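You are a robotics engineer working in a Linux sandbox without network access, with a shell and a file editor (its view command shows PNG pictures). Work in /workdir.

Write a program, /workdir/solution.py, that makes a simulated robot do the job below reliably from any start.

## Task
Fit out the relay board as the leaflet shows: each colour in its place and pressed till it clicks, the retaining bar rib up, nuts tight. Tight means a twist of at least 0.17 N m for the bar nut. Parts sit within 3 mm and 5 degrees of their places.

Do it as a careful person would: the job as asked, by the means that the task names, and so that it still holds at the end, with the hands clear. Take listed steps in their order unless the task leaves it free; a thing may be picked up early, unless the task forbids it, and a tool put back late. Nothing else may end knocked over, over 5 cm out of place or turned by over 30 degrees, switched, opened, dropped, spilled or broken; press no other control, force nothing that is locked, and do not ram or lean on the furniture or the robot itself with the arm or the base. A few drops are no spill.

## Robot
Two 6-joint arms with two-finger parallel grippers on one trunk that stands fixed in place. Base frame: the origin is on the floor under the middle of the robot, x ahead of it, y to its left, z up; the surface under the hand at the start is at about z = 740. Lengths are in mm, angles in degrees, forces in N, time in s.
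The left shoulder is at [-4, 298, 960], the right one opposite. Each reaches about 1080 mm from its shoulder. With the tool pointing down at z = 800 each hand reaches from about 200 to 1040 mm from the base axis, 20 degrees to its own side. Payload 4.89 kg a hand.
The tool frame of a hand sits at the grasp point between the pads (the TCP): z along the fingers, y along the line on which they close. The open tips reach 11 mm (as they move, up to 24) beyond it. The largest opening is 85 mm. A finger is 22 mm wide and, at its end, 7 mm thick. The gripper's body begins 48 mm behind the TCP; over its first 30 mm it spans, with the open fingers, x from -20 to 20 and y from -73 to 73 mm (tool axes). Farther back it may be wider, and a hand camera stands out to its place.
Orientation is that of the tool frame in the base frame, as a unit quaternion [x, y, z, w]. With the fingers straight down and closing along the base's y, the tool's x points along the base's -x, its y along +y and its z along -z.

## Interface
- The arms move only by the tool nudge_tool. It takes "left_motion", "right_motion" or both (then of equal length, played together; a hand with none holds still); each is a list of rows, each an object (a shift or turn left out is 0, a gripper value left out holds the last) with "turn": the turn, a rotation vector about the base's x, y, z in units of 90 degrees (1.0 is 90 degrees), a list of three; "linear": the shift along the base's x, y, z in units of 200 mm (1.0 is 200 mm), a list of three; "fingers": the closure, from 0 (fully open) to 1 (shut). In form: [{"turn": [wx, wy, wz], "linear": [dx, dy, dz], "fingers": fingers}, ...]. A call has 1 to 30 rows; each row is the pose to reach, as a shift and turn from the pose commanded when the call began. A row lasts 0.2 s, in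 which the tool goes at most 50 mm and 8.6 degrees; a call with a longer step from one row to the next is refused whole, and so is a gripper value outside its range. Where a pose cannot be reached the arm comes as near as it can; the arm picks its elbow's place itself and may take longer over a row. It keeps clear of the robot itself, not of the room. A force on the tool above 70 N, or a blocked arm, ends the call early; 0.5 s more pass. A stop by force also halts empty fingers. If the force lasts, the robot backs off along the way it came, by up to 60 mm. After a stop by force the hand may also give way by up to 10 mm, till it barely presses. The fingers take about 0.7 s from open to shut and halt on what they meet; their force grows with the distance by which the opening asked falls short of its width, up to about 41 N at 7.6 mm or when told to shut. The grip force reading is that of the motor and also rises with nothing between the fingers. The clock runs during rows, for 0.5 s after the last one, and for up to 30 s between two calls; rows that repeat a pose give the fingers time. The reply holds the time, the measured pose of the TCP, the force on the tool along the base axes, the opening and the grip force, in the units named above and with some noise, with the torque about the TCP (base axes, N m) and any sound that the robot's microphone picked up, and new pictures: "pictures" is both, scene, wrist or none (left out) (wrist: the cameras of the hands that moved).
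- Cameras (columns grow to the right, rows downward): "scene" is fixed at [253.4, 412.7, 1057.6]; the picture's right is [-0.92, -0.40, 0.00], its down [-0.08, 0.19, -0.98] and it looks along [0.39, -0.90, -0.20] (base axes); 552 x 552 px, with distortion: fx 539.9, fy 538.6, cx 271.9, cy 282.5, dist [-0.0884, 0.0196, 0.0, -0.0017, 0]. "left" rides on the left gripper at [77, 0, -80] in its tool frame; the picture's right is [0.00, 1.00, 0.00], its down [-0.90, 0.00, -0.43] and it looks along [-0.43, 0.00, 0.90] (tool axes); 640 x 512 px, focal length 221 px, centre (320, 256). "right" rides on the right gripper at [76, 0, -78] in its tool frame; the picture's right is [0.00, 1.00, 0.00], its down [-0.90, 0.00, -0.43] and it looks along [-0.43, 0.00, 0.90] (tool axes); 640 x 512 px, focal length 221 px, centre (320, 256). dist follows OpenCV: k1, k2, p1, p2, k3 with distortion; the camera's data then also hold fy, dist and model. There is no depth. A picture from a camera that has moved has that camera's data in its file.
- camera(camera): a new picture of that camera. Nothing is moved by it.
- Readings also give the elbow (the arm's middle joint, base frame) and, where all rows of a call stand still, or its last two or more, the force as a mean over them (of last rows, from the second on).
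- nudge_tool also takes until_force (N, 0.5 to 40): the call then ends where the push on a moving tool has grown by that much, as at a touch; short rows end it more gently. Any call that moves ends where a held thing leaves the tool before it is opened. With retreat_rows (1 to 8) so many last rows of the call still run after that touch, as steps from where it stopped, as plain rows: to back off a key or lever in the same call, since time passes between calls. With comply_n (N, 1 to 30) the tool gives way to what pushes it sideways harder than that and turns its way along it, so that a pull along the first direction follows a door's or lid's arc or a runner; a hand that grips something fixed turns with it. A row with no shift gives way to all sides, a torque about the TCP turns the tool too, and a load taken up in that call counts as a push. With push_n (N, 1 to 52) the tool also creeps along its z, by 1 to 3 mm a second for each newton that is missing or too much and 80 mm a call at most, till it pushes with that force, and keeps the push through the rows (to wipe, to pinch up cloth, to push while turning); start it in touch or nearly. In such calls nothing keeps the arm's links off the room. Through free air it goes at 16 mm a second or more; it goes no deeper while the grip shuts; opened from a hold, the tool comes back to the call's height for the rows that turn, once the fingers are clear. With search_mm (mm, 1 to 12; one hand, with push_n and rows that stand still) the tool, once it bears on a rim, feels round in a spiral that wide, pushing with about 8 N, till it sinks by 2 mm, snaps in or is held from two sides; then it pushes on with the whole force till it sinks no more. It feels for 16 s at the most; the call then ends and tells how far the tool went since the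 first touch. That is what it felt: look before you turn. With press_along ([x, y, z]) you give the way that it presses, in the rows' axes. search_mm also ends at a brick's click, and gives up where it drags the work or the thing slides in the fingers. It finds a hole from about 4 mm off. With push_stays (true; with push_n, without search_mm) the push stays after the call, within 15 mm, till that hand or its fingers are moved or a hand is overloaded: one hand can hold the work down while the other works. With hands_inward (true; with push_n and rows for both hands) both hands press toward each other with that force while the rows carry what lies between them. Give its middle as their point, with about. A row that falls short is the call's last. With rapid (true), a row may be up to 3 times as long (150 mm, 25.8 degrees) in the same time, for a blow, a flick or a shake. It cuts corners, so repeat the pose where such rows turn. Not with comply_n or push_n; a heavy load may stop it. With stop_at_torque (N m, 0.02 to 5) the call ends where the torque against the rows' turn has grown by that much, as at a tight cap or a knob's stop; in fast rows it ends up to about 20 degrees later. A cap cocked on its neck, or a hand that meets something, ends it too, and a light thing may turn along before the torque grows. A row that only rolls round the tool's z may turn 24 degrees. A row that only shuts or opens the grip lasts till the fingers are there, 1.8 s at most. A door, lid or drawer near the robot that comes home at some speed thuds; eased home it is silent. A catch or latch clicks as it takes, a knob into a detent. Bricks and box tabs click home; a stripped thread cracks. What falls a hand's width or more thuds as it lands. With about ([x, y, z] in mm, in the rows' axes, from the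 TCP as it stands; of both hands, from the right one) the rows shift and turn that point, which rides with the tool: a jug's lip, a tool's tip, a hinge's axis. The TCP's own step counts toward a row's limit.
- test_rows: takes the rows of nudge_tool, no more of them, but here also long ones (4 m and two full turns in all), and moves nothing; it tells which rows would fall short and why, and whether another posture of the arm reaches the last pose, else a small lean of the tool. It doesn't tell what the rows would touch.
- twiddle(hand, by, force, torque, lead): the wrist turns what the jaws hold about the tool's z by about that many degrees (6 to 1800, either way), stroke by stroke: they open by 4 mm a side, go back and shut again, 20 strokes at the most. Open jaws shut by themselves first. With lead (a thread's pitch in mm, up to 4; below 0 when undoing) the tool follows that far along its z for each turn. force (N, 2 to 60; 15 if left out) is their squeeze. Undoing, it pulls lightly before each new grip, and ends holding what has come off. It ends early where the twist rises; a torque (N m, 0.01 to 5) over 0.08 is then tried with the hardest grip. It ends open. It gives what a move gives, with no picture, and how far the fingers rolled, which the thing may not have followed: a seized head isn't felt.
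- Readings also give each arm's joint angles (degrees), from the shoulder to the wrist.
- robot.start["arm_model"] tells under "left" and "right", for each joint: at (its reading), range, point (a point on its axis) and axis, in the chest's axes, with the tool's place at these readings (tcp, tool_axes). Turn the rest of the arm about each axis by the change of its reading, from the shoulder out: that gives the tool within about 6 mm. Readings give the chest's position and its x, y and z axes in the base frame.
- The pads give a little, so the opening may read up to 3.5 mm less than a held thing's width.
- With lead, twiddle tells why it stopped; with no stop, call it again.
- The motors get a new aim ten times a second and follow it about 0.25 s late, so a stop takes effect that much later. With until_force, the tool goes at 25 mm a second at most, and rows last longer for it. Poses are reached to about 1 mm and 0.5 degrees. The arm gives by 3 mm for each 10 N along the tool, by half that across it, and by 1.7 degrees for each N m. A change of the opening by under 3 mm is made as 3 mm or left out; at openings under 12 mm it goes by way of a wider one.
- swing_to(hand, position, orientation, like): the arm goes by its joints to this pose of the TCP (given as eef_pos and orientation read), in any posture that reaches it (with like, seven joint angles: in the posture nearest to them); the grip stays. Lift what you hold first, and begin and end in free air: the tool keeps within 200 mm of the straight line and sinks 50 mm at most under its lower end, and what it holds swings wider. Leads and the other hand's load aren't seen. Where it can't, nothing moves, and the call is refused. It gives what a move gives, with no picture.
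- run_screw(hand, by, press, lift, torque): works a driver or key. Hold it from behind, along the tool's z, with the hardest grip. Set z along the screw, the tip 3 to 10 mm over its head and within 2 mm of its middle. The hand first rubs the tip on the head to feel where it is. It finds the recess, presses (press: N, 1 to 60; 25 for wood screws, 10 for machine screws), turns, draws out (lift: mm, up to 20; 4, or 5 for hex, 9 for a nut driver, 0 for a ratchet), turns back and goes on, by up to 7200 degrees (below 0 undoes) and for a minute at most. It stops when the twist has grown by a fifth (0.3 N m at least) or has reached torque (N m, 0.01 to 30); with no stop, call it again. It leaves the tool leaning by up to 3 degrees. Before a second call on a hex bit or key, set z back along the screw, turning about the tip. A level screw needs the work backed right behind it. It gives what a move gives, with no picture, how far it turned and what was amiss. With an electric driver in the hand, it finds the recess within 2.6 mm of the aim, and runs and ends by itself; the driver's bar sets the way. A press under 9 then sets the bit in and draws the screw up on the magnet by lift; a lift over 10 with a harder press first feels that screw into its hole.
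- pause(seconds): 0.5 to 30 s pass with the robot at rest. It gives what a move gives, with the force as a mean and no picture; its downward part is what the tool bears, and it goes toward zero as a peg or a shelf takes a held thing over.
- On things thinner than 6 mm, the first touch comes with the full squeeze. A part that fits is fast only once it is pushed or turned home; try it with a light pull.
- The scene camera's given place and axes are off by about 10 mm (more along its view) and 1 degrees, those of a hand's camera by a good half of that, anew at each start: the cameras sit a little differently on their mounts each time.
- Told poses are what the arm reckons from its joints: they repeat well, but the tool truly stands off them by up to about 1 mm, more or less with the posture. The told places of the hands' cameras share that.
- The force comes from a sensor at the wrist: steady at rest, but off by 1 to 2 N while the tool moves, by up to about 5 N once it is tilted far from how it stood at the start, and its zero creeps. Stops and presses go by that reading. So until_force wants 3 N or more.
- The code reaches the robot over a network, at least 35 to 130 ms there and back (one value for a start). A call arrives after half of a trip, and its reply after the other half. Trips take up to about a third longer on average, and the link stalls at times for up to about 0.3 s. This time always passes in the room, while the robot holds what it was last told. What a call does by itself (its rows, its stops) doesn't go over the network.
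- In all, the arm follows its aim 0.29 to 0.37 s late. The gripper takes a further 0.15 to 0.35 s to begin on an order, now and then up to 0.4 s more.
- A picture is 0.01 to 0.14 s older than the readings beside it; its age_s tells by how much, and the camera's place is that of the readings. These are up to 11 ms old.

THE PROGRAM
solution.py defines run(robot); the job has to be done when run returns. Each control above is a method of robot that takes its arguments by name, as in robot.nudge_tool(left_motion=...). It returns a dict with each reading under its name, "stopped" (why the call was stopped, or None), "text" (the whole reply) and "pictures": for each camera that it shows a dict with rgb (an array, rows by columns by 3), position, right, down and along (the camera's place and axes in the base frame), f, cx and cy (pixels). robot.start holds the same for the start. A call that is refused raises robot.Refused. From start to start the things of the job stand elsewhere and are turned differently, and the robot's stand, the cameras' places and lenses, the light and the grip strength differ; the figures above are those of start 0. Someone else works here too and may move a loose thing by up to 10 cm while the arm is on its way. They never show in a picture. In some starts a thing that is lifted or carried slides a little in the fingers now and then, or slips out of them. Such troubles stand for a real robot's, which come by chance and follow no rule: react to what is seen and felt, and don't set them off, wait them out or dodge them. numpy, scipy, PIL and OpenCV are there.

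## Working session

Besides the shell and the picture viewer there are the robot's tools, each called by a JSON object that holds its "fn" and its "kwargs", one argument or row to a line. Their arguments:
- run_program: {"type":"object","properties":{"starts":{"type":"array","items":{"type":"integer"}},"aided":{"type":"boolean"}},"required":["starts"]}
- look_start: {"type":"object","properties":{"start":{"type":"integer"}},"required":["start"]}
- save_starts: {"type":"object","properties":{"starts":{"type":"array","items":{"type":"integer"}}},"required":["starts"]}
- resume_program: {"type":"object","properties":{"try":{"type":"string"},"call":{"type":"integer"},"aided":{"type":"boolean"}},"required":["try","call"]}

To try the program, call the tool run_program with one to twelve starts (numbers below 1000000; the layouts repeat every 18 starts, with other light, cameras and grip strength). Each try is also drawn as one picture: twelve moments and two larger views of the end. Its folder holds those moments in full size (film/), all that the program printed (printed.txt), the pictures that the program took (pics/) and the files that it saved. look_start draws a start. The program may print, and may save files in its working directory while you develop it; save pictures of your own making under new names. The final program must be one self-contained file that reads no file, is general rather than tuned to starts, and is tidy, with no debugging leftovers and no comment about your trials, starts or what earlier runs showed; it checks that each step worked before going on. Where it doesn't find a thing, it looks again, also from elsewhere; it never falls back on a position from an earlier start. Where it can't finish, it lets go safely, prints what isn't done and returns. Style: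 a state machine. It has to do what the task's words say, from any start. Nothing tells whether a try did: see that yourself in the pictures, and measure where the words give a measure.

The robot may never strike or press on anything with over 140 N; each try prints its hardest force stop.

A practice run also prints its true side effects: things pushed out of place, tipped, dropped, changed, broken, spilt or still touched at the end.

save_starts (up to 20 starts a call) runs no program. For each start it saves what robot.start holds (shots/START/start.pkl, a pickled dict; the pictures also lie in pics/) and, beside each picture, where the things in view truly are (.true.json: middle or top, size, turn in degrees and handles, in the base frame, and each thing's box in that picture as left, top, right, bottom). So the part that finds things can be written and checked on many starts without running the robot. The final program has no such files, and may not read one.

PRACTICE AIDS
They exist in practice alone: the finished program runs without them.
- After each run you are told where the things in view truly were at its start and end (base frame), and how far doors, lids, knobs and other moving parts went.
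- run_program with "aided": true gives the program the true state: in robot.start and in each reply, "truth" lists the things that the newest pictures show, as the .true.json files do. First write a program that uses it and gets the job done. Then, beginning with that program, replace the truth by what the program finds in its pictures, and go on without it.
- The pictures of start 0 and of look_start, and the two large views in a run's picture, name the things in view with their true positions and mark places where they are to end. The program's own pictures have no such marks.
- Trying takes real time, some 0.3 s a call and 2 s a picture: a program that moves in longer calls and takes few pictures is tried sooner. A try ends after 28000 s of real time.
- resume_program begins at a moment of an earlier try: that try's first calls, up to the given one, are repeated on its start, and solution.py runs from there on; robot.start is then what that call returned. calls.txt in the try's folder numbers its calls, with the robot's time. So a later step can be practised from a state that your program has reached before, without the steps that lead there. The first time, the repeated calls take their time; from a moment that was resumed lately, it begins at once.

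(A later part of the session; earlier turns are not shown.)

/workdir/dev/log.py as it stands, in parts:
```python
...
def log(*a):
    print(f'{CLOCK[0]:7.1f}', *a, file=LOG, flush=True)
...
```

{"fn": "run_program", "kwargs": {
  "starts": [264,265,267,270,271,273],
  "aided": true
}}

```text
start 264: the program ran to its end; ended at 1508 s after 365 calls; force stops 0; side effects: none; picture: runs/036_start264/film.png
truly, at the start (base frame, mm): retaining bar middle [485.0, -310.0, 761.0], turned -90.0 degrees; pillar middle [618.0, -607.0, 762.0], turned 156.0 degrees; pillar middle [732.0, -368.0, 762.0], turned 68.0 degrees; orange relay middle [732.0, -311.0, 750.0], turned -61.0 degrees; blue relay middle [519.0, -74.0, 750.0], turned 91.0 degrees; blue relay middle [438.0, -87.0, 750.0], turned 86.0 degrees; orange relay middle [703.0, -83.0, 750.0], turned 168.0 degrees; red fuse plug middle [612.0, -98.0, 746.0], turned 78.0 degrees; yellow fuse plug middle [434.0, -274.0, 746.0], turned -158.0 degrees; brown fuse plug middle [512.0, 7.0, 746.0], turned -165.0 degrees; green terminal block middle [564.0, -490.0, 748.0], turned -123.0 degrees; green terminal block middle [805.0, -465.0, 748.0], turned -80.0 degrees; grey terminal block middle [433.0, -227.0, 748.0], turned -88.0 degrees; green terminal block middle [502.0, -588.0, 748.0], turned 178.0 degrees; bar nut middle [554.0, -157.0, 748.0], turned -78.0 degrees; bar nut middle [655.0, -498.0, 748.0], turned -123.0 degrees
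truly, at the end (base frame, mm): retaining bar middle [731.0, -570.0, 747.0], turned 165.0 degrees; pillar middle [490.0, -511.0, 762.0], turned 127.0 degrees; pillar middle [732.0, -368.0, 762.0], turned 68.0 degrees; orange relay middle [732.0, -311.0, 750.0], turned -61.0 degrees; blue relay middle [519.0, -74.0, 750.0], turned 91.0 degrees; blue relay middle [438.0, -87.0, 750.0], turned 86.0 degrees; orange relay middle [703.0, -83.0, 750.0], turned 168.0 degrees; red fuse plug middle [612.0, -98.0, 746.0], turned 78.0 degrees; yellow fuse plug middle [404.0, -273.0, 746.0], turned 175.0 degrees; brown fuse plug middle [512.0, 7.0, 746.0], turned -165.0 degrees; green terminal block middle [564.0, -490.0, 748.0], turned -123.0 degrees; green terminal block middle [611.0, -11.0, 752.0], turned 180.0 degrees; grey terminal block middle [400.0, -243.0, 748.0], turned -40.0 degrees; green terminal block middle [502.0, -588.0, 748.0], turned 178.0 degrees; bar nut middle [554.0, -157.0, 748.0], turned -78.0 degrees; bar nut middle [491.0, -451.0, 748.0], turned -138.0 degrees

start 265: the program ran to its end; ended at 1138 s after 234 calls; force stops 0; side effects: none; picture: runs/036_start265/film.png
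truly, at the start (base frame, mm): retaining bar middle [585.0, -310.0, 761.0], turned -90.0 degrees; pillar middle [525.0, -371.0, 762.0], turned 88.0 degrees; pillar middle [701.0, -560.0, 762.0], turned -176.0 degrees; orange relay middle [771.0, -143.0, 750.0], turned 163.0 degrees; blue relay middle [611.0, -49.0, 750.0], turned 64.0 degrees; blue relay middle [611.0, -127.0, 750.0], turned 119.0 degrees; orange relay middle [525.0, -155.0, 750.0], turned -152.0 degrees; red fuse plug middle [570.0, -477.0, 746.0], turned 158.0 degrees; yellow fuse plug middle [790.0, -80.0, 746.0], turned 13.0 degrees; brown fuse plug middle [722.0, -19.0, 746.0], turned 65.0 degrees; green terminal block middle [646.0, -543.0, 748.0], turned 62.0 degrees; green terminal block middle [624.0, -481.0, 748.0], turned 23.0 degrees; grey terminal block middle [873.0, -237.0, 748.0], turned 11.0 degrees; green terminal block middle [637.0, -202.0, 748.0], turned 78.0 degrees; bar nut middle [590.0, -532.0, 748.0], turned -23.0 degrees; bar nut middle [635.0, -396.0, 748.0], turned -17.0 degrees
truly, at the end (base frame, mm): retaining bar middle [899.0, -307.0, 750.0], turned -78.0 degrees; pillar middle [525.0, -371.0, 762.0], turned 88.0 degrees; pillar middle [701.0, -560.0, 762.0], turned -176.0 degrees; orange relay middle [771.0, -132.0, 750.0], turned 133.0 degrees; blue relay middle [611.0, -49.0, 750.0], turned 64.0 degrees; blue relay middle [606.0, -107.0, 750.0], turned 112.0 degrees; orange relay middle [525.0, -155.0, 750.0], turned -152.0 degrees; red fuse plug middle [570.0, -477.0, 746.0], turned 158.0 degrees; yellow fuse plug middle [790.0, -80.0, 746.0], turned 13.0 degrees; brown fuse plug middle [722.0, -19.0, 746.0], turned 65.0 degrees; green terminal block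 middle [662.0, -608.0, 748.0], turned 145.0 degrees; green terminal block middle [633.0, -608.0, 752.0], turned -147.0 degrees; grey terminal block middle [901.0, -222.0, 748.0], turned 2.0 degrees; green terminal block middle [637.0, -202.0, 748.0], turned 78.0 degrees; bar nut middle [588.0, -532.0, 748.0], turned -24.0 degrees; bar nut middle [635.0, -396.0, 748.0], turned -17.0 degrees
1138 not done: metal bar on the pillars

start 267: the program ran to its end; ended at 631 s after 91 calls; force stops 0; side effects: none; picture: runs/036_start267/film.png
truly, at the start (base frame, mm): retaining bar middle [604.0, -390.0, 761.0], turned 90.0 degrees; pillar middle [571.0, -700.0, 762.0], turned 45.0 degrees; pillar middle [658.0, -529.0, 762.0], turned 8.0 degrees; orange relay middle [680.0, -201.0, 750.0], turned 77.0 degrees; blue relay middle [594.0, -119.0, 750.0], turned -131.0 degrees; blue relay middle [711.0, -124.0, 750.0], turned -132.0 degrees; orange relay middle [521.0, -240.0, 750.0], turned -59.0 degrees; red fuse plug middle [463.0, -219.0, 746.0], turned 3.0 degrees; yellow fuse plug middle [533.0, -98.0, 746.0], turned 101.0 degrees; brown fuse plug middle [462.0, -124.0, 746.0], turned 129.0 degrees; green terminal block middle [743.0, -344.0, 748.0], turned 53.0 degrees; green terminal block middle [528.0, -581.0, 748.0], turned -175.0 degrees; grey terminal block middle [499.0, -495.0, 748.0], turned 75.0 degrees; green terminal block middle [436.0, -661.0, 748.0], turned -56.0 degrees; bar nut middle [498.0, -325.0, 748.0], turned -160.0 degrees; bar nut middle [731.0, -494.0, 748.0], turned -92.0 degrees
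truly, at the end (base frame, mm): retaining bar middle [741.0, -361.0, 750.0], turned 92.0 degrees; pillar middle [571.0, -700.0, 762.0], turned 45.0 degrees; pillar middle [658.0, -529.0, 762.0], turned 8.0 degrees; orange relay middle [680.0, -201.0, 750.0], turned 77.0 degrees; blue relay middle [594.0, -119.0, 750.0], turned -131.0 degrees; blue relay middle [711.0, -124.0, 750.0], turned -132.0 degrees; orange relay middle [521.0, -240.0, 750.0], turned -59.0 degrees; red fuse plug middle [463.0, -219.0, 746.0], turned 3.0 degrees; yellow fuse plug middle [533.0, -98.0, 746.0], turned 101.0 degrees; brown fuse plug middle [462.0, -124.0, 746.0], turned 129.0 degrees; green terminal block middle [767.0, -340.0, 748.0], turned -28.0 degrees; green terminal block middle [528.0, -581.0, 748.0], turned -175.0 degrees; grey terminal block middle [499.0, -495.0, 748.0], turned 75.0 degrees; green terminal block middle [436.0, -661.0, 748.0], turned -56.0 degrees; bar nut middle [498.0, -325.0, 748.0], turned -160.0 degrees; bar nut middle [759.0, -503.0, 748.0], turned 23.0 degrees
631 not done: metal bar on the pillars

start 270: the program ran to its end; ended at 852 s after 182 calls; force stops 0; side effects: none; picture: runs/036_start270/film.png
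truly, at the start (base frame, mm): retaining bar middle [535.0, -360.0, 761.0], turned -90.0 degrees; pillar middle [489.0, -441.0, 762.0], turned -31.0 degrees; pillar middle [787.0, -342.0, 762.0], turned -14.0 degrees; orange relay middle [567.0, -181.0, 750.0], turned 43.0 degrees; blue relay middle [612.0, -105.0, 750.0], turned -140.0 degrees; blue relay middle [829.0, -233.0, 750.0], turned 47.0 degrees; orange relay middle [485.0, -123.0, 750.0], turned -95.0 degrees; red fuse plug middle [481.0, -373.0, 746.0], turned -13.0 degrees; yellow fuse plug middle [819.0, -398.0, 746.0], turned -30.0 degrees; brown fuse plug middle [739.0, -171.0, 746.0], turned -100.0 degrees; green terminal block middle [609.0, -706.0, 748.0], turned -91.0 degrees; green terminal block middle [634.0, -552.0, 748.0], turned -139.0 degrees; grey terminal block middle [714.0, -520.0, 748.0], turned 95.0 degrees; green terminal block middle [665.0, -603.0, 748.0], turned 54.0 degrees; bar nut middle [787.0, -538.0, 748.0], turned -151.0 degrees; bar nut middle [828.0, -488.0, 748.0], turned -149.0 degrees
truly, at the end (base frame, mm): retaining bar middle [589.0, -358.0, 747.0], turned -90.0 degrees; pillar middle [489.0, -441.0, 762.0], turned -31.0 degrees; pillar middle [787.0, -342.0, 762.0], turned -14.0 degrees; orange relay middle [567.0, -181.0, 750.0], turned 43.0 degrees; blue relay middle [612.0, -105.0, 750.0], turned -140.0 degrees; blue relay middle [829.0, -233.0, 750.0], turned 47.0 degrees; orange relay middle [485.0, -123.0, 750.0], turned -95.0 degrees; red fuse plug middle [481.0, -373.0, 746.0], turned -13.0 degrees; yellow fuse plug middle [819.0, -398.0, 746.0], turned -30.0 degrees; brown fuse plug middle [739.0, -171.0, 746.0], turned -100.0 degrees; green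 terminal block middle [609.0, -706.0, 748.0], turned -91.0 degrees; green terminal block middle [634.0, -552.0, 748.0], turned -139.0 degrees; grey terminal block middle [714.0, -520.0, 748.0], turned 95.0 degrees; green terminal block middle [665.0, -603.0, 748.0], turned 54.0 degrees; bar nut middle [787.0, -538.0, 748.0], turned -151.0 degrees; bar nut middle [828.0, -488.0, 748.0], turned -149.0 degrees
852 not done: metal bar on the pillars

start 271: the program ran to its end; ended at 1420 s after 341 calls; force stops 0; side effects: none; picture: runs/036_start271/film.png
truly, at the start (base frame, mm): retaining bar middle [577.0, -500.0, 758.0], turned 132.0 degrees; pillar middle [499.0, -713.0, 762.0], turned -132.0 degrees; pillar middle [462.0, -662.0, 762.0], turned -103.0 degrees; orange relay middle [739.0, -264.0, 750.0], turned -3.0 degrees; blue relay middle [729.0, -325.0, 750.0], turned 108.0 degrees; blue relay middle [618.0, -174.0, 750.0], turned 80.0 degrees; orange relay middle [539.0, -97.0, 750.0], turned -11.0 degrees; red fuse plug middle [754.0, -463.0, 746.0], turned 61.0 degrees; yellow fuse plug middle [441.0, -141.0, 746.0], turned -107.0 degrees; brown fuse plug middle [720.0, -150.0, 746.0], turned -10.0 degrees; green terminal block middle [441.0, -569.0, 748.0], turned 39.0 degrees; green terminal block middle [539.0, -688.0, 748.0], turned -90.0 degrees; grey terminal block middle [665.0, -651.0, 748.0], turned 135.0 degrees; green terminal block middle [428.0, -470.0, 748.0], turned 98.0 degrees; bar nut middle [720.0, -729.0, 748.0], turned 164.0 degrees; bar nut middle [737.0, -655.0, 748.0], turned -83.0 degrees
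truly, at the end (base frame, mm): retaining bar middle [611.0, -581.0, 747.0], turned -165.0 degrees; pillar middle [499.0, -713.0, 762.0], turned -132.0 degrees; pillar middle [462.0, -662.0, 762.0], turned -103.0 degrees; orange relay middle [739.0, -264.0, 750.0], turned -3.0 degrees; blue relay middle [729.0, -325.0, 750.0], turned 108.0 degrees; blue relay middle [618.0, -174.0, 750.0], turned 80.0 degrees; orange relay middle [539.0, -97.0, 750.0], turned -11.0 degrees; red fuse plug middle [754.0, -463.0, 746.0], turned 61.0 degrees; yellow fuse plug middle [441.0, -141.0, 746.0], turned -107.0 degrees; brown fuse plug middle [720.0, -150.0, 746.0], turned -10.0 degrees; green terminal block middle [441.0, -569.0, 748.0], turned 39.0 degrees; green terminal block middle [539.0, -688.0, 748.0], turned -90.0 degrees; grey terminal block middle [666.0, -690.0, 748.0], turned 152.0 degrees; green terminal block middle [428.0, -470.0, 748.0], turned 98.0 degrees; bar nut middle [720.0, -729.0, 748.0], turned 164.0 degrees; bar nut middle [737.0, -655.0, 748.0], turned -83.0 degrees

start 273: the program ran to its end; ended at 1165 s after 209 calls; force stops 0; side effects: none; picture: runs/036_start273/film.png
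truly, at the start (base frame, mm): retaining bar middle [448.0, -393.0, 747.0], turned 83.0 degrees; pillar middle [534.0, -227.0, 762.0], turned 150.0 degrees; pillar middle [504.0, -575.0, 762.0], turned 132.0 degrees; orange relay middle [569.0, -104.0, 750.0], turned 39.0 degrees; blue relay middle [742.0, -332.0, 750.0], turned -159.0 degrees; blue relay middle [715.0, -144.0, 750.0], turned -106.0 degrees; orange relay middle [614.0, 22.0, 750.0], turned 165.0 degrees; red fuse plug middle [642.0, -42.0, 746.0], turned -125.0 degrees; yellow fuse plug middle [529.0, -395.0, 746.0], turned 172.0 degrees; brown fuse plug middle [776.0, -267.0, 746.0], turned 2.0 degrees; green terminal block middle [635.0, -494.0, 748.0], turned 156.0 degrees; green terminal block middle [634.0, -600.0, 748.0], turned 0.0 degrees; grey terminal block middle [650.0, -553.0, 748.0], turned -13.0 degrees; green terminal block middle [727.0, -434.0, 748.0], turned -141.0 degrees; bar nut middle [705.0, -583.0, 748.0], turned -79.0 degrees; bar nut middle [783.0, -422.0, 748.0], turned 171.0 degrees
truly, at the end (base frame, mm): retaining bar middle [500.0, -51.0, 750.0], turned 90.0 degrees; pillar middle [499.0, -227.0, 763.0], turned -155.0 degrees; pillar middle [504.0, -575.0, 762.0], turned 132.0 degrees; orange relay middle [731.0, -11.0, 760.0], turned -120.0 degrees; blue relay middle [742.0, -332.0, 750.0], turned -159.0 degrees; blue relay middle [712.0, -154.0, 750.0], turned -123.0 degrees; orange relay middle [614.0, 22.0, 750.0], turned 165.0 degrees; red fuse plug middle [642.0, -42.0, 746.0], turned -125.0 degrees; yellow fuse plug middle [533.0, -411.0, 746.0], turned 168.0 degrees; brown fuse plug middle [776.0, -267.0, 746.0], turned 2.0 degrees; green terminal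 block middle [635.0, -494.0, 748.0], turned 156.0 degrees; green terminal block middle [634.0, -600.0, 748.0], turned 0.0 degrees; grey terminal block middle [650.0, -553.0, 748.0], turned -13.0 degrees; green terminal block middle [727.0, -434.0, 748.0], turned -141.0 degrees; bar nut middle [705.0, -583.0, 748.0], turned -79.0 degrees; bar nut middle [783.0, -422.0, 748.0], turned 171.0 degrees
1165 not done: metal bar on the pillars
```

```bash
cd /workdir; for s in 267 270 265; do echo == $s; awk '/map_table/{f=1} f' runs/036_start$s/log.txt | grep -v -e " \. " -e "refine approach" -e "^ *[0-9.]* approach \[" -e "recover" -e "carry \[" -e "study flat" -e "^ *[0-9.]* search \[" -e "choose \[" -e "RAISED" | cut -c1-150 | head -45; done
```

```text
== 267
   82.8 map_table board [ 630.3 -361.   753.7] -0.20 mount [ 82.   -1.5 -85.8] parts 16 [51.7s #24]
  125.9    fit_bar metal bar v19 1.19 at [-26.9 -29.6  21.1] z-row [0.0, 0.0, 1.0] err [-0.6 -0.6 -0.2]
  125.9     TILT metal bar 0 [754.0, 768.0] fit roll 0.0
  125.9 choose metal bar at [-27. -30.  21.] up 1.0 w14 gap8 lean 0>0 to [ -20. -280.] up 1 [5.9s #27]
  151.4 take [ 602.2 -390.3  833.6] op 14.0 [0.1s #32]
  166.2 set_down flat False [0.0s #37]
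  182.8    fit_bar metal bar v23 1.16 at [ -19.8 -279.9    7.1] z-row [-0.0, -0.0, 1.0] err [ 0.6  0.1 -0.3]
  182.8     TILT metal bar 0 [740.0, 754.0] fit roll -0.0
  182.8 choose metal bar at [ -20. -280.    7.] up 1.0 w14 gap8 lean 0>0 FINAL [0.4s #41]
  204.5 take [ 610.2 -641.5  819.4] op 14.0 [0.1s #46]
  210.8 DROP metal bar at [ 83.4   0.2 147.6]
  210.8 PRINT carry: dropped on purpose
  228.3    find_bar metal bar v27 1.11 at [107.5  -0.2  11.8] z-row [0.01, -0.96, -0.28] err [-3.2 -0.6  1.4]
  253.2    fit_bar metal bar v30 1.01 at [106.5   0.3  11.7] z-row [-0.0, -0.99, -0.16] err [-4.2 -0.1  1.4]
  253.2     TILT metal bar 119 [736.0, 763.0] fit roll -99.0
  253.2 PRINT make_room: there is no way to take the metal bar
  298.4    find_bar metal bar v33 1.03 at [106.6  -0.1  11.8] z-row [0.0, -0.99, -0.17] err [-4.  -0.6  1.5]
  319.6    fit_bar metal bar v36 1.02 at [106.7   0.6  11.6] z-row [-0.0, -0.99, -0.17] err [-3.9  0.2  1.3]
  319.6     TILT metal bar 119 [736.0, 763.0] fit roll -100.0
  319.6 PRINT make_room: there is no way to take the metal bar
  365.0    find_bar metal bar v39 1.03 at [106.6   0.3  11.9] z-row [0.0, -0.99, -0.17] err [-4.1 -0.1  1.5]
  387.4    fit_bar metal bar v42 1.01 at [106.7   0.   12.2] z-row [0.0, -0.99, -0.16] err [-4.  -0.4  1.9]
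  387.4     TILT metal bar 119 [736.0, 763.0] fit roll -99.0
  387.4 PRINT make_room: there is no way to take the metal bar
  433.1    find_bar metal bar v45 1.03 at [106.7  -0.   11.9] z-row [0.0, -0.99, -0.17] err [-4.  -0.5  1.6]
  455.9    fit_bar metal bar v48 1.03 at [106.6   0.6  11.7] z-row [0.0, -0.99, -0.17] err [-4.1  0.2  1.3]
  455.9     TILT metal bar 119 [736.0, 763.0] fit roll -100.0
  455.9 PRINT make_room: there is no way to take the metal bar
  501.3    find_bar metal bar v51 1.05 at [106.6  -0.   12.4] z-row [0.01, -0.99, -0.17] err [-4.1 -0.5  2.1]
  527.4    fit_bar metal bar v54 1.02 at [106.7   0.5  11.7] z-row [0.0, -0.99, -0.17] err [-3.9  0.1  1.3]
  527.4     TILT metal bar 119 [736.0, 763.0] fit roll -100.0
  527.4 PRINT make_room: there is no way to take the metal bar
  573.3    find_bar metal bar v57 1.06 at [106.7   0.2  11.8] z-row [0.0, -0.99, -0.17] err [-4.  -0.3  1.5]
  597.5    fit_bar metal bar v60 1.03 at [106.5   0.4  11.6] z-row [0.0, -0.99, -0.17] err [-4.1 -0.   1.3]
  597.5     TILT metal bar 119 [736.0, 763.0] fit roll -100.0
  597.5 PRINT make_room: there is no way to take the metal bar
  630.8 withdraw [ 648.2 -359.9  991.4] op 85.3 [0.9s #91]
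  630.8 PRINT not done: metal bar on the pillars
== 270
   78.1 map_table board [ 680.1 -360.8  753.9] -0.06 mount [ 80.5   0.5 -78.2] parts 16 [52.3s #20]
  120.8    fit_bar metal bar v17 1.28 at [-145.2    0.6   19.6] z-row [0.0, -0.0, 1.0] err [-0.1 -0.  -1.5]
  120.8     TILT metal bar 0 [754.0, 768.0] fit roll -0.0
  120.8 choose metal bar at [-145.    1.   20.] up 1.0 w14 gap8 lean 0>0 FINAL [0.4s #23]
  141.0 take [ 534.5 -360.4  831.7] op 13.9 [0.1s #28]
  150.1 DROP metal bar at [-83.9   0.2 138. ]
  150.1 PRINT carry: dropped on purpose
  167.3    find_bar metal bar v21 1.34 at [-148.    -0.2   11.4] z-row [0.0, -0.0, -1.0] err [ 0.1  0.1 -0.7]
  194.5    fit_bar metal bar v24 1.41 at [-147.9   -0.3   11. ] z-row [-0.0, -0.0, -1.0] err [ 0.3  0.  -1.1]
  194.5     TILT metal bar 180 [745.0, 759.0] fit roll -180.0
  194.5 choose metal bar at [-148.   -0.   11.] up -1.0 w24 gap8 lean 5>5 to [-140.  -20.] up -1 [7.9s #38]
  222.7 take [ 532.  -359.1  821.1] op 24.1 [0.1s #43]
  231.0 set_down flat False [0.0s #47]
  247.0    fit_bar metal bar v28 1.39 at [-140.   -20.7   16.9] z-row [-0.06, -0.0, -1.0] err [ 0.1 -0.3 -1.2]
  247.0     TILT metal bar 177 [744.0, 772.0] fit roll -180.0
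  247.0 choose metal bar at [-140.  -21.   17.] up -1.0 w24 gap8 lean 8>5 to [-120.   -0.] up -1 [1.8s #50]
  267.2 take [ 539.9 -378.1  827.9] op 24.1 [0.1s #55]
  278.0 set_down flat False [0.0s #60]
  293.5    fit_bar metal bar v32 1.41 at [-119.5    0.2    7.1] z-row [0.0, -0.0, -1.0] 
  293.5      fit roll -180.0
  293.5 choose metal bar at [-119.    0.    7.] up -1.0 w24 gap3 lean 5>5 to [ -0. 320.] up -1 [4.7s #63]
  318.6 take [ 560.1 -341.7  821.9] op 24.1 [0.1s #68]
  333.6 set_down flat False [0.0s #73]
  345.9    fit_bar metal bar v36 1.30 at [ -0.1 319.5   7. ] z-row [0.0, -0.0, -1.0] err [-0.7 -0.4 -0.1]
  345.9     TILT metal bar 180 [740.0, 754.0] fit roll -180.0
  345.9 choose metal bar at [ -0. 319.   7.] up -1.0 w0 gap0 lean 0>61 TIP [0.6s #76]
  365.3 tip_over [687.6 -11.6 817. ] op 0.0 [0.1s #81]
  379.7    fit_bar metal bar v40 0.83 at [  0.9 325.5  10.1] z-row [0.0, -0.88, -0.47] err [ 0.4 -0.3  0. ]
  379.7     TILT metal bar 119 [736.0, 763.0] fit roll -118.0
  379.7 choose metal bar at [  1. 326.  10.] up -0.5 w14 gap8 lean 28>35 to [ -1. 314.] up 1 [0.6s #84]
  398.8 take [671.2 -69.1 815.3] op 13.9 [0.1s #89]
  417.9 set_down flat False [0.0s #95]
  435.2    fit_bar metal bar v44 1.20 at [ -0.9 314.1   7.1] z-row [0.0, -0.0, 1.0] err [-0.5  0.3 -0. ]
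  435.2     TILT metal bar 0 [740.0, 754.0] fit roll -0.0
  435.2 choose metal bar at [ -1. 314.   7.] up 1.0 w14 gap8 lean 0>0 FINAL [0.2s #99]
  452.2 take [680.4 -46.6 819.3] op 13.9 [0.1s #104]
  458.1 DROP metal bar at [-85.5   0.1 124. ]
  458.1 PRINT carry: dropped on purpose
  474.0    find_bar metal bar v48 1.40 at [-98.5   2.9   7.1] z-row [0.0, -0.0, -1.0] err [-0.4  0.2  0. ]
  494.6    fit_bar metal bar v51 1.40 at [-98.4   2.9   7.1] z-row [0.0, 0.0, -1.0] err [-0.3  0.2 -0. ]
  494.6     TILT metal bar 180 [740.0, 754.0] fit roll 180.0
  494.6 choose metal bar at [-98.   3.   7.] up -1.0 w0 gap0 lean 0>61 TIP [1.7s #113]
  516.3 tip_over [ 550.2 -359.3  817.3] op 0.0 [0.1s #118]
  528.9    fit_bar metal bar v55 1.32 at [-92.4   2.8   9.4] z-row [0.0, -0.41, -0.91] err [1.7 0.1 2.2]
  528.9     TILT metal bar 180 [740.0, 754.0] fit roll -156.0
== 265
   80.6 map_table board [ 730.5 -310.7  754. ] -0.01 mount [ 67.1   6.  -66.2] parts 16 [52.2s #20]
  124.5    fit_bar metal bar v17 1.28 at [-145.6    0.8   20. ] z-row [0.0, 0.0, 1.0] err [-0.1  0.2 -1. ]
  124.5     TILT metal bar 0 [754.0, 768.0] fit roll 0.0
  124.5 choose metal bar at [-146.    1.   20.] up 1.0 w14 gap8 lean 0>0 FINAL [0.4s #23]
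  144.1 take [ 583.8 -310.3  832.4] op 13.9 [0.1s #28]
  150.9 DROP metal bar at [  -0.9 -138.2  118.5]
  150.9 PRINT carry: dropped on purpose
  166.8    find_bar metal bar v21 1.20 at [   6.  -215.3    7. ] z-row [-0.0, -0.0, 1.0] err [-0.5 -0.1  0. ]
  187.4    fit_bar metal bar v24 1.24 at [   6.4 -215.7    7.3] z-row [-0.0, 0.0, 1.0] err [-0.2 -0.4  0.3]
  187.4     TILT metal bar 0 [740.0, 754.0] fit roll 0.0
  187.4 choose metal bar at [   6. -216.    7.] up 1.0 w14 gap8 lean 0>0 FINAL [0.3s #37]
  209.9 take [ 736.6 -527.1  819.7] op 13.9 [0.1s #42]
  216.1 DROP metal bar at [ 82.   -0.9 129.9]
  216.1 PRINT carry: dropped on purpose
  233.2    find_bar metal bar v28 1.17 at [155.7   3.3   7.1] z-row [0.0, -0.0, 1.0] err [ 0.2 -0.4  0.1]
  255.8    fit_bar metal bar v31 1.23 at [155.9   3.5   7.1] z-row [0.0, -0.0, 1.0] err [ 0.3 -0.2  0.1]
  255.8     TILT metal bar 0 [740.0, 754.0] fit roll -0.0
  255.8 choose metal bar at [156.   4.   7.] up 1.0 w14 gap8 lean 5>5 to [  80. -240.] up 1 [4.9s #51]
  280.5 take [ 881.4 -275.6  819.8] op 13.9 [0.1s #56]
  294.8 set_down flat False [0.0s #61]
  305.0    fit_bar metal bar v35 1.20 at [  79.9 -239.2    7.1] z-row [0.0, 0.0, 1.0] err [0.4 0.1 0.1]
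  305.0     TILT metal bar 0 [740.0, 754.0] fit roll 0.0
  305.0 choose metal bar at [  80. -239.    7.] up 1.0 w14 gap8 lean 0>0 FINAL [0.2s #64]
  322.6 take [ 810.5 -549.7  819.4] op 13.9 [0.1s #69]
  328.1 DROP metal bar at [  0.7 138.9 116.6]
  328.1 PRINT carry: dropped on purpose
  342.3    find_bar metal bar v39 1.25 at [  6.8 154.    7.1] z-row [-0.0, 0.0, 1.0] err [-0.7  0.3  0.1]
  360.3    fit_bar metal bar v42 1.24 at [  6.9 154.2   7. ] z-row [-0.0, 0.0, 1.0] err [-0.6  0.4  0.1]
  360.3     TILT metal bar 0 [740.0, 754.0] fit roll 0.0
  360.3 choose metal bar at [  7. 154.   7.] up 1.0 w14 gap8 lean 0>0 to [  80. -240.] up 1 [0.6s #78]
  377.8 take [ 692.5 -153.2  818.9] op 13.9 [0.1s #83]
  392.5 set_down flat False [0.0s #88]
  402.1    fit_bar metal bar v46 1.19 at [  80.7 -240.     7.1] z-row [0.0, 0.0, 1.0] err [0.1 0.3 0.1]
  402.1     TILT metal bar 0 [740.0, 754.0] fit roll 0.0
  402.1 choose metal bar at [  81. -240.    7.] up 1.0 w14 gap8 lean 0>0 FINAL [0.2s #91]
  419.3 take [ 811.6 -550.7  819.3] op 13.9 [0.1s #96]
  427.9 DROP metal bar at [   1.2 -138.7  123.9]
  427.9 PRINT carry: dropped on purpose
  446.8    find_bar metal bar v50 1.32 at [   1.  -181.     7.1] z-row [-0.0, -0.0, -1.0] 
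  467.4    fit_bar metal bar v53 1.34 at [   1.  -181.     7.1] z-row [0.0, 0.0, -1.0] 
  467.4      fit roll 180.0
  467.4 choose metal bar at [   1. -181.    7.] up -1.0 w24 gap8 lean 5>5 to [ 100. -220.] up -1 [0.7s #107]
  485.1 take [ 733.2 -491.9  817.7] op 24.1 [0.1s #112]
  498.8 set_down flat False [0.0s #117]
  508.3    fit_bar metal bar v57 1.33 at [ 100.  -219.7    7.1] z-row [0.0, -0.0, -1.0] err [-0.6 -0.4  0.1]
```

```bash
cd /workdir; cat > dev/bl.sh <<'E'
for d in "$@"; do echo == $d; awk '/map_table/{f=1} f' runs/$d/log.txt | awk '
/fit_bar/{v=$5; r=$6; sub(/.*err/,"err"); e=($0~/^err/)?$0:""; next}
/fit roll/{t=($2=="TILT")?$5:"?"; printf "%s %s true %s fit %s r%s %s\n",$1,v,t,$NF,r,e; next}
/choose metal|make_room [a-z]* [a-z]* at|put_aside/{sub(/^ *[0-9.]* /,"      "); sub(/\[[0-9.]*s #/,"#"); print; next}
/PRINT/{sub(/^ *[0-9.]* PRINT/,"      !"); print}' | tr -s ' ' | grep -v -e "true 0 fit -*0.0 " -e "up 1.0 w14 gap8 lean 0>0 FINAL" | uniq -c | sed 's/^ *1 //' ; done
E
bash dev/bl.sh 036_start{264,265,270,271,273} | cut -c1-130
```

```text
== 036_start264
      3  ! carry: dropped on purpose
322.7 v38 true 180 fit 180.0 r1.40 err [ 1.1 -0.1 -0.6]
 choose metal bar at [-106. -0. 7.] up -1.0 w24 gap5 lean 5>5 to [ 80. -240.] up -1 #66]
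366.0 v42 true 180 fit 180.0 r1.33 err [ 0.5 0.1 -0.6]
 choose metal bar at [ 80. -240. 7.] up -1.0 w0 gap0 lean 0>61 TIP #79]
396.1 v46 true 180 fit -147.0 r1.08 err [1.7 1. 4.2]
 make_room black nut at [ 25. -187. 8.] up 1.0 w24 gap8 lean 0>0 to [-140. -140.] up 1 #87]
 make_room white pillar at [ -12. -296. 23.] up 1.0 w16 gap8 lean 5>5 to [-140. -200.] up 1 #97]
 make_room green terminal at [ 175. -154. 8.] up 0.0 w23 gap8 lean 25>65 to [-20. 300.] up 1 #107]
 ! make_room: there is no way to take the metal bar
525.1 v55 true 180 fit -180.0 r1.30 err [ 1.1 -0.5 -0.6]
 choose metal bar at [ 81. -234. 7.] up -1.0 w0 gap0 lean 0>61 TIP #125]
555.9 v59 true 180 fit -147.0 r1.07 err [1.2 1.8 3.5]
 ! make_room: there is no way to take the metal bar
591.9 v65 true 180 fit 180.0 r1.29 err [ 0.6 0.5 -0.6]
 choose metal bar at [ 83. -227. 7.] up -1.0 w0 gap0 lean 0>61 TIP #140]
623.5 v69 true 119 fit -117.0 r0.82 err [ 1.2 0.3 -0.8]
 choose metal bar at [ 82. -232. 10.] up -0.4 w14 gap8 lean 27>35 to [ 103. -235.] up 1 #148]
 ! carry: dropped on purpose
736.0 v80 true 180 fit -180.0 r1.39 err [ 1.1 0.5 -0.6]
 choose metal bar at [-101. -4. 7.] up -1.0 w24 gap3 lean 5>5 to [ 100. -240.] up -1 #177]
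779.2 v84 true ? fit 180.0 r1.31 
 choose metal bar at [ 101. -240. 7.] up -1.0 w0 gap0 lean 0>61 TIP #190]
812.2 v88 true 119 fit -119.0 r0.76 err [ 1.1 -0.4 -1.1]
 choose metal bar at [ 99. -246. 10.] up -0.5 w14 gap5 lean 29>35 to [ 103. -235.] up 1 #198]
 ! carry: dropped on purpose
926.2 v99 true 117 fit 114.0 r0.85 err [ 1.6 0.4 -1.8]
 choose metal bar at [-175. 11. 11.] up -0.4 w14 gap8 lean 24>35 to [ 59. -254.] up 1 #227]
 ! carry: dropped on purpose
1039.0 v110 true 4 fit -0.0 r1.20 err [ 0.6 0.6 -1.5]
 choose metal bar at [-156. 2. 15.] up 1.0 w14 gap8 lean 4>0 FINAL #256]
 ! carry: dropped on purpose
1094.7 v117 true ? fit 180.0 r1.32 
 choose metal bar at [-196. -2. 7.] up -1.0 w24 gap8 lean 5>5 to [ 100. -240.] up -1 #270]
1132.2 v121 true 180 fit 180.0 r1.32 err [ 0.7 -0.3 -0.6]
 choose metal bar at [ 101. -240. 7.] up -1.0 w0 gap0 lean 0>61 TIP #283]
1163.5 v125 true 119 fit -115.0 r0.84 err [ 1.3 0.5 -0.6]
 choose metal bar at [ 99. -245. 10.] up -0.4 w14 gap8 lean 25>35 to [ 103. -235.] up 1 #291]
 ! take: a move was stopped: stopped in row 5 (right hand): the held thing left the tool; the commanded pose is now the measured o
      2  ! search: the metal bar is not to be seen
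1421.2 v165 true 119 fit 115.0 r0.84 err [ 0.5 0.2 -0.6]
 choose metal bar at [ 101. -235. 10.] up -0.4 w14 gap8 lean 25>35 to [ 103. -235.] up 1 #339]
 put_aside metal bar at [ 104. -234. 7.] up 1.0 w14 gap8 lean 0>0 to [ 100. -260.] up 1 #359]
== 036_start265
      2  ! carry: dropped on purpose
 choose metal bar at [156. 4. 7.] up 1.0 w14 gap8 lean 5>5 to [ 80. -240.] up 1 #51]
 ! carry: dropped on purpose
 choose metal bar at [ 7. 154. 7.] up 1.0 w14 gap8 lean 0>0 to [ 80. -240.] up 1 #78]
 ! carry: dropped on purpose
467.4 v53 true ? fit 180.0 r1.34 
 choose metal bar at [ 1. -181. 7.] up -1.0 w24 gap8 lean 5>5 to [ 100. -220.] up -1 #107]
508.3 v57 true 180 fit -180.0 r1.33 err [-0.6 -0.4 0.1]
 choose metal bar at [ 100. -220. 7.] up -1.0 w0 gap0 lean 0>61 TIP #120]
540.6 v61 true 119 fit -115.0 r0.85 err [0.2 0.9 0.1]
 choose metal bar at [ 99. -224. 10.] up -0.4 w14 gap8 lean 25>35 to [ 83. -235.] up 1 #128]
      3  ! carry: dropped on purpose
 ! study: the metal bar is not where it seemed to be
861.1 v92 true 119 fit -102.0 r0.67 err [-101. -2.6 15.4]
 choose metal bar at [68. 1. 25.] up -0.2 w14 gap5 lean 12>35 to [ 83. -235.] up 1 #194]
 ! take: the fingers shut to 0 mm, not on the metal bar
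921.4 v99 true 119 fit 81.0 r0.69 err [7.9 0.9 6.1]
 choose metal bar at [176. 5. 16.] up 0.2 w14 gap8 lean 11>35 to [ 134. -120.] up 1 #207]
 ! approach: the metal bar is not where it was
989.8 v106 true 119 fit 88.0 r0.72 err [-92.4 0.4 16.6]
 make_room grey terminal at [142. 74. 8.] up 0.0 w23 gap3 lean 25>65 to [ 60. 320.] up 1 #216]
 ! study: the grey terminal is not where it seemed to be
 ! make_room: there is no way to take the metal bar
1125.6 v119 true 119 fit 80.0 r0.68 err [8.2 1.2 3.9]
 choose metal bar at [177. 5. 14.] up 0.2 w14 gap8 lean 12>35 to [ 134. -100.] up 1 #232]
 ! approach: the metal bar is not where it was
 ! not done: metal bar on the pillars
== 036_start270
 ! carry: dropped on purpose
194.5 v24 true 180 fit -180.0 r1.41 err [ 0.3 0. -1.1]
 choose metal bar at [-148. -0. 11.] up -1.0 w24 gap8 lean 5>5 to [-140. -20.] up -1 #38]
247.0 v28 true 177 fit -180.0 r1.39 err [ 0.1 -0.3 -1.2]
 choose metal bar at [-140. -21. 17.] up -1.0 w24 gap8 lean 8>5 to [-120. -0.] up -1 #50]
293.5 v32 true ? fit -180.0 r1.41 
 choose metal bar at [-119. 0. 7.] up -1.0 w24 gap3 lean 5>5 to [ -0. 320.] up -1 #63]
345.9 v36 true 180 fit -180.0 r1.30 err [-0.7 -0.4 -0.1]
 choose metal bar at [ -0. 319. 7.] up -1.0 w0 gap0 lean 0>61 TIP #76]
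379.7 v40 true 119 fit -118.0 r0.83 err [ 0.4 -0.3 0. ]
 choose metal bar at [ 1. 326. 10.] up -0.5 w14 gap8 lean 28>35 to [ -1. 314.] up 1 #84]
 ! carry: dropped on purpose
494.6 v51 true 180 fit 180.0 r1.40 err [-0.3 0.2 -0. ]
 choose metal bar at [-98. 3. 7.] up -1.0 w0 gap0 lean 0>61 TIP #113]
528.9 v55 true 180 fit -156.0 r1.32 err [1.7 0.1 2.2]
 choose metal bar at [-92. 3. 9.] up -0.9 w24 gap8 lean 24>0 to [-20. 320.] up -1 #121]
 ! take: the fingers shut to 0 mm, not on the metal bar
587.0 v62 true 180 fit 180.0 r1.25 err [-0.9 0.1 -0. ]
 make_room metal bar at [-92. 3. 7.] up -1.0 w24 gap4 lean 5>5 to [-20. 320.] up -1 #134]
 ! take: the fingers met something beside the metal bar
645.7 v69 true 180 fit 180.0 r1.24 err [-0.8 0.1 -0. ]
 make_room metal bar at [-92. 3. 7.] up -1.0 w24 gap4 lean 5>5 to [-20. 320.] up -1 #145]
 ! take: the fingers met something beside the metal bar
704.1 v76 true ? fit 180.0 r1.24 
 make_room metal bar at [-92. 3. 7.] up -1.0 w24 gap4 lean 5>5 to [-20. 320.] up -1 #156]
 ! take: the fingers met something beside the metal bar
764.3 v83 true 180 fit -180.0 r1.24 err [-0.8 0.1 -0. ]
 make_room metal bar at [-92. 3. 7.] up -1.0 w24 gap4 lean 5>5 to [-20. 320.] up -1 #167]
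 ! take: the fingers met something beside the metal bar
827.4 v90 true ? fit -180.0 r1.21 
 make_room metal bar at [-92. 3. 7.] up -1.0 w24 gap4 lean 5>5 to [-20. 320.] up -1 #178]
 ! take: the fingers met something beside the metal bar
 ! not done: metal bar on the pillars
== 036_start271
123.0 v17 true 7 fit 0.0 r1.14 err [-0.9 -0.6 1.6]
 choose metal bar at [ -54. -139. 20.] up 1.0 w14 gap8 lean 5>0 FINAL #23]
      6  ! carry: dropped on purpose
 ! take: the fingers met something beside the metal bar
      6  ! carry: dropped on purpose
914.2 v108 true 180 fit 180.0 r1.30 err [-0.1 -0.7 -0.4]
 choose metal bar at [ -7. -237. 7.] up -1.0 w0 gap0 lean 0>61 TIP #212]
951.9 v112 true 119 fit -115.0 r0.84 err [-0.4 0. -0.4]
 choose metal bar at [ -7. -243. 10.] up -0.4 w14 gap8 lean 25>35 to [ -21. -214.] up 1 #220]
 ! carry: dropped on purpose
1070.1 v123 true 180 fit -180.0 r1.31 err [-0. -0.5 -0.3]
 choose metal bar at [ 0. -223. 7.] up -1.0 w24 gap8 lean 0>0 to [ -20. -180.] up -1 #250]
1114.4 v127 true 180 fit 180.0 r1.29 err [-0.4 -0.2 -0.3]
 choose metal bar at [ -20. -180. 7.] up -1.0 w0 gap0 lean 0>61 TIP #263]
1148.2 v131 true 119 fit -117.0 r0.85 err [-0.1 -1.1 -0.6]
 choose metal bar at [ -20. -174. 10.] up -0.5 w14 gap8 lean 27>35 to [ -21. -214.] up 1 #271]
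      2  ! carry: dropped on purpose
 ! carry: a move was stopped: stopped in row 3 (right hand): the held thing left the tool; the commanded pose is now the measured 
 put_aside metal bar at [ 8. -219. 7.] up 1.0 w14 gap8 lean 0>0 to [ -20. -220.] up 1 #334]
== 036_start273
 ! carry: dropped on purpose
187.2 v24 true 14 fit -17.0 r1.28 err [-0.4 1. -0.4]
 choose metal bar at [-80. -6. 22.] up 1.0 w14 gap8 lean 18>0 to [-140. 260.] up 1 #37]
 ! carry: dropped on purpose
309.5 v35 true 2 fit 0.0 r1.22 err [0. 0.2 0.1]
 ! carry: dropped on purpose
362.4 v42 true 11 fit -0.0 r1.23 err [ 0.8 0.4 -1.3]
 choose metal bar at [-93. 14. 15.] up 1.0 w14 gap8 lean 3>0 to [-140. 260.] up 1 #79]
 ! approach: the metal bar is not where it was
 ! carry: dropped on purpose
507.9 v60 true 171 fit -180.0 r1.35 err [0.5 0.8 0.1]
 choose metal bar at [ 7. 159. 18.] up -1.0 w24 gap8 lean 4>5 to [-140. 260.] up -1 #115]
556.8 v64 true 180 fit -180.0 r1.41 err [-0.6 -0.5 0.1]
 choose metal bar at [-140. 259. 7.] up -1.0 w0 gap0 lean 0>61 TIP #128]
589.8 v68 true 180 fit -162.0 r1.30 err [-1.6 -0.6 2.3]
 choose metal bar at [-148. 259. 9.] up -1.0 w24 gap8 lean 18>0 to [-140. 260.] up -1 #136]
633.6 v72 true 180 fit -180.0 r1.41 err [-0.4 -0.2 0.1]
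 choose metal bar at [-136. 259. 7.] up -1.0 w0 gap0 lean 0>61 TIP #149]
668.0 v76 true 119 fit -96.0 r0.98 err [-4.6 0.4 1.9]
 make_room orange relay at [-61. 207. 10.] up 0.0 w28 gap8 lean 25>65 to [ -80. -200.] up 1 #157]
716.8 v76 true 90 fit 0.0 r0.98 err [-4.6 0.4 1.9]
 make_room orange relay at [-59. 216. 10.] up 0.0 w28 gap8 lean 45>45 to [100. 300.] up 1 #161]
 ! make_room: there is no way to take the metal bar
849.2 v87 true 119 fit -97.0 r1.00 err [-4.5 0.1 1.8]
 ! make_room: there is no way to take the metal bar
917.3 v93 true 119 fit -98.0 r1.02 err [-4.4 -0. 1.7]
 ! make_room: there is no way to take the metal bar
989.3 v99 true 119 fit -97.0 r0.99 err [-4.4 0.1 2.1]
 ! make_room: there is no way to take the metal bar
1058.5 v105 true 119 fit -98.0 r1.02 err [-4.3 -0.2 1.8]
 ! make_room: there is no way to take the metal bar
1131.7 v111 true 119 fit -98.0 r1.04 err [-4.3 0.1 1.8]
 ! make_room: there is no way to take the metal bar
 ! not done: metal bar on the pillars
```

```bash
cd /workdir; for s in 264 273 270; do grep -B3 " tip_over \[" runs/036_start$s/log.txt | grep -v "choose" | sed 's/the force on the tool changed by as much.*/FORCE/' | cut -c1-170; done; sed -n '80,86p' runs/036_start264/calls.txt | cut -c1-400; sed -n '141,147p' runs/036_start264/calls.txt | cut -c1-400
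```

```text
  372.1    refine approach bar v45 1.32 shift [-0.   0.1 -0. ] turn [ 0.1 -0.  -0. ] err [ 0.5  0.2 -0.6]
  372.1 approach [ 711.8 -571.6  825.9] op 0.0 [1.3s #80]
  379.7       . tip_over off [ 0.  16.4  1. ] turn 179.8 op 0.0 ["stopped in row 13 (right hand): FORCE
  385.0 tip_over [ 711.1 -580.9  816.3] op 0.0 [0.1s #84]
--
  531.4    refine approach bar v58 1.29 shift [ 0.   0.1 -0. ] turn [ 0.1 -0.  -0. ] err [ 1.1 -0.4 -0.6]
  531.4 approach [ 711.3 -565.1  825.3] op 0.0 [1.4s #126]
  539.4       . tip_over off [ 0.4 15.9  1.1] turn 179.7 op 0.0 ["stopped in row 15 (right hand): FORCE
  544.7 tip_over [ 710.8 -575.1  816. ] op 0.0 [0.1s #130]
--
  598.4    refine approach bar v68 1.29 shift [-0.   0.1 -0. ] turn [ 0.1  0.  -0. ] err [ 0.7  0.6 -0.6]
  598.4 approach [ 711.3 -558.1  825.3] op 0.0 [1.4s #141]
  606.3       . tip_over off [ 1.5 15.6  1. ] turn 179.9 op 0.0 ["stopped in row 14 (right hand): FORCE
  611.6 tip_over [ 710.3 -567.5  816. ] op 0.0 [0.1s #145]
--
  787.4    refine approach bar v87 1.30 shift [ 0.1  0.1 -0. ] turn [ 0.2 -0.  -0. ] 
  787.4 approach [ 726.3 -570.5  826. ] op 0.0 [1.7s #191]
  795.1       . tip_over off [ 4.3 15.5  1.1] turn 179.9 op 0.0 ["stopped in row 13 (right hand): FORCE
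  800.4 tip_over [ 723.5 -580.   816.6] op 0.0 [0.1s #195]
--
 1138.7    refine approach bar v124 1.30 shift [-0.1  0.1 -0. ] turn [ 0.2  0.  -0. ] err [ 0.8 -0.2 -0.6]
 1138.7 approach [ 726.7 -571.   825.3] op 0.0 [1.5s #284]
 1146.5       . tip_over off [ 3.9 15.4  0.9] turn 179.8 op 0.0 ["stopped in row 14 (right hand): FORCE
 1151.7 tip_over [ 723.9 -580.4  816.6] op 0.0 [0.1s #288]
  564.7    refine approach bar v67 1.40 shift [ 0. -0. -0.] turn [ 0.2 -0.  -0. ] err [-0.5 -0.5  0.1]
  564.7 approach [511.3 -50.8 827. ] op 0.0 [1.5s #129]
  572.2       . tip_over off [-16.2  -1.1   0.8] turn 179.9 op 0.0 ["stopped in row 13 (right hand): FORCE
  577.5 tip_over [520.3 -51.  817.4] op 0.0 [0.1s #133]
--
  642.2    refine approach bar v75 1.38 shift [ 0.  -0.1 -0.1] turn [-0.8  0.   0. ] err [-0.5 -0.1  0.2]
  642.2 approach [515.2 -50.7 826. ] op 0.0 [1.5s #150]
  650.4       . tip_over off [-16.2  -0.5   0.7] turn 61.8 op 0.0 ["stopped in row 14 (right hand): FORCE
  655.7 tip_over [524.6 -50.7 817.3] op 0.0 [0.1s #154]
  352.0    refine approach bar v39 1.26 shift [ 0.   0.1 -0. ] turn [-0.1  0.  -0.1] err [-0.7 -0.2 -0. ]
  352.0 approach [685.7 -21.5 826. ] op 0.0 [1.3s #77]
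  360.0       . tip_over off [ -3.6 -15.7   0.7] turn 61.4 op 0.0 ["stopped in row 15 (right hand): FORCE
  365.3 tip_over [687.6 -11.6 817. ] op 0.0 [0.1s #81]
--
  503.5    refine approach bar v54 1.33 shift [-0.1 -0.1 -0.1] turn [-0.7 -0.  -0. ] err [-0.4  0.1  0.1]
  503.5 approach [ 561.7 -358.   826.2] op 0.0 [1.3s #114]
  511.0       . tip_over off [15.5  0.4  1. ] turn 179.5 op 0.0 ["stopped in row 14 (right hand): FORCE
  516.3 tip_over [ 550.2 -359.3  817.3] op 0.0 [0.1s #118]
80 372.1 s nudge_tool
81 376.1 s nudge_tool
82 379.7 s nudge_tool
83 383.2 s nudge_tool
84 385.0 s nudge_tool
85 389.1 s nudge_tool
86 391.7 s nudge_tool
141 598.4 s nudge_tool
142 602.5 s nudge_tool
143 606.3 s nudge_tool
144 609.8 s nudge_tool
145 611.6 s nudge_tool
146 615.8 s nudge_tool
147 618.6 s nudge_tool
```

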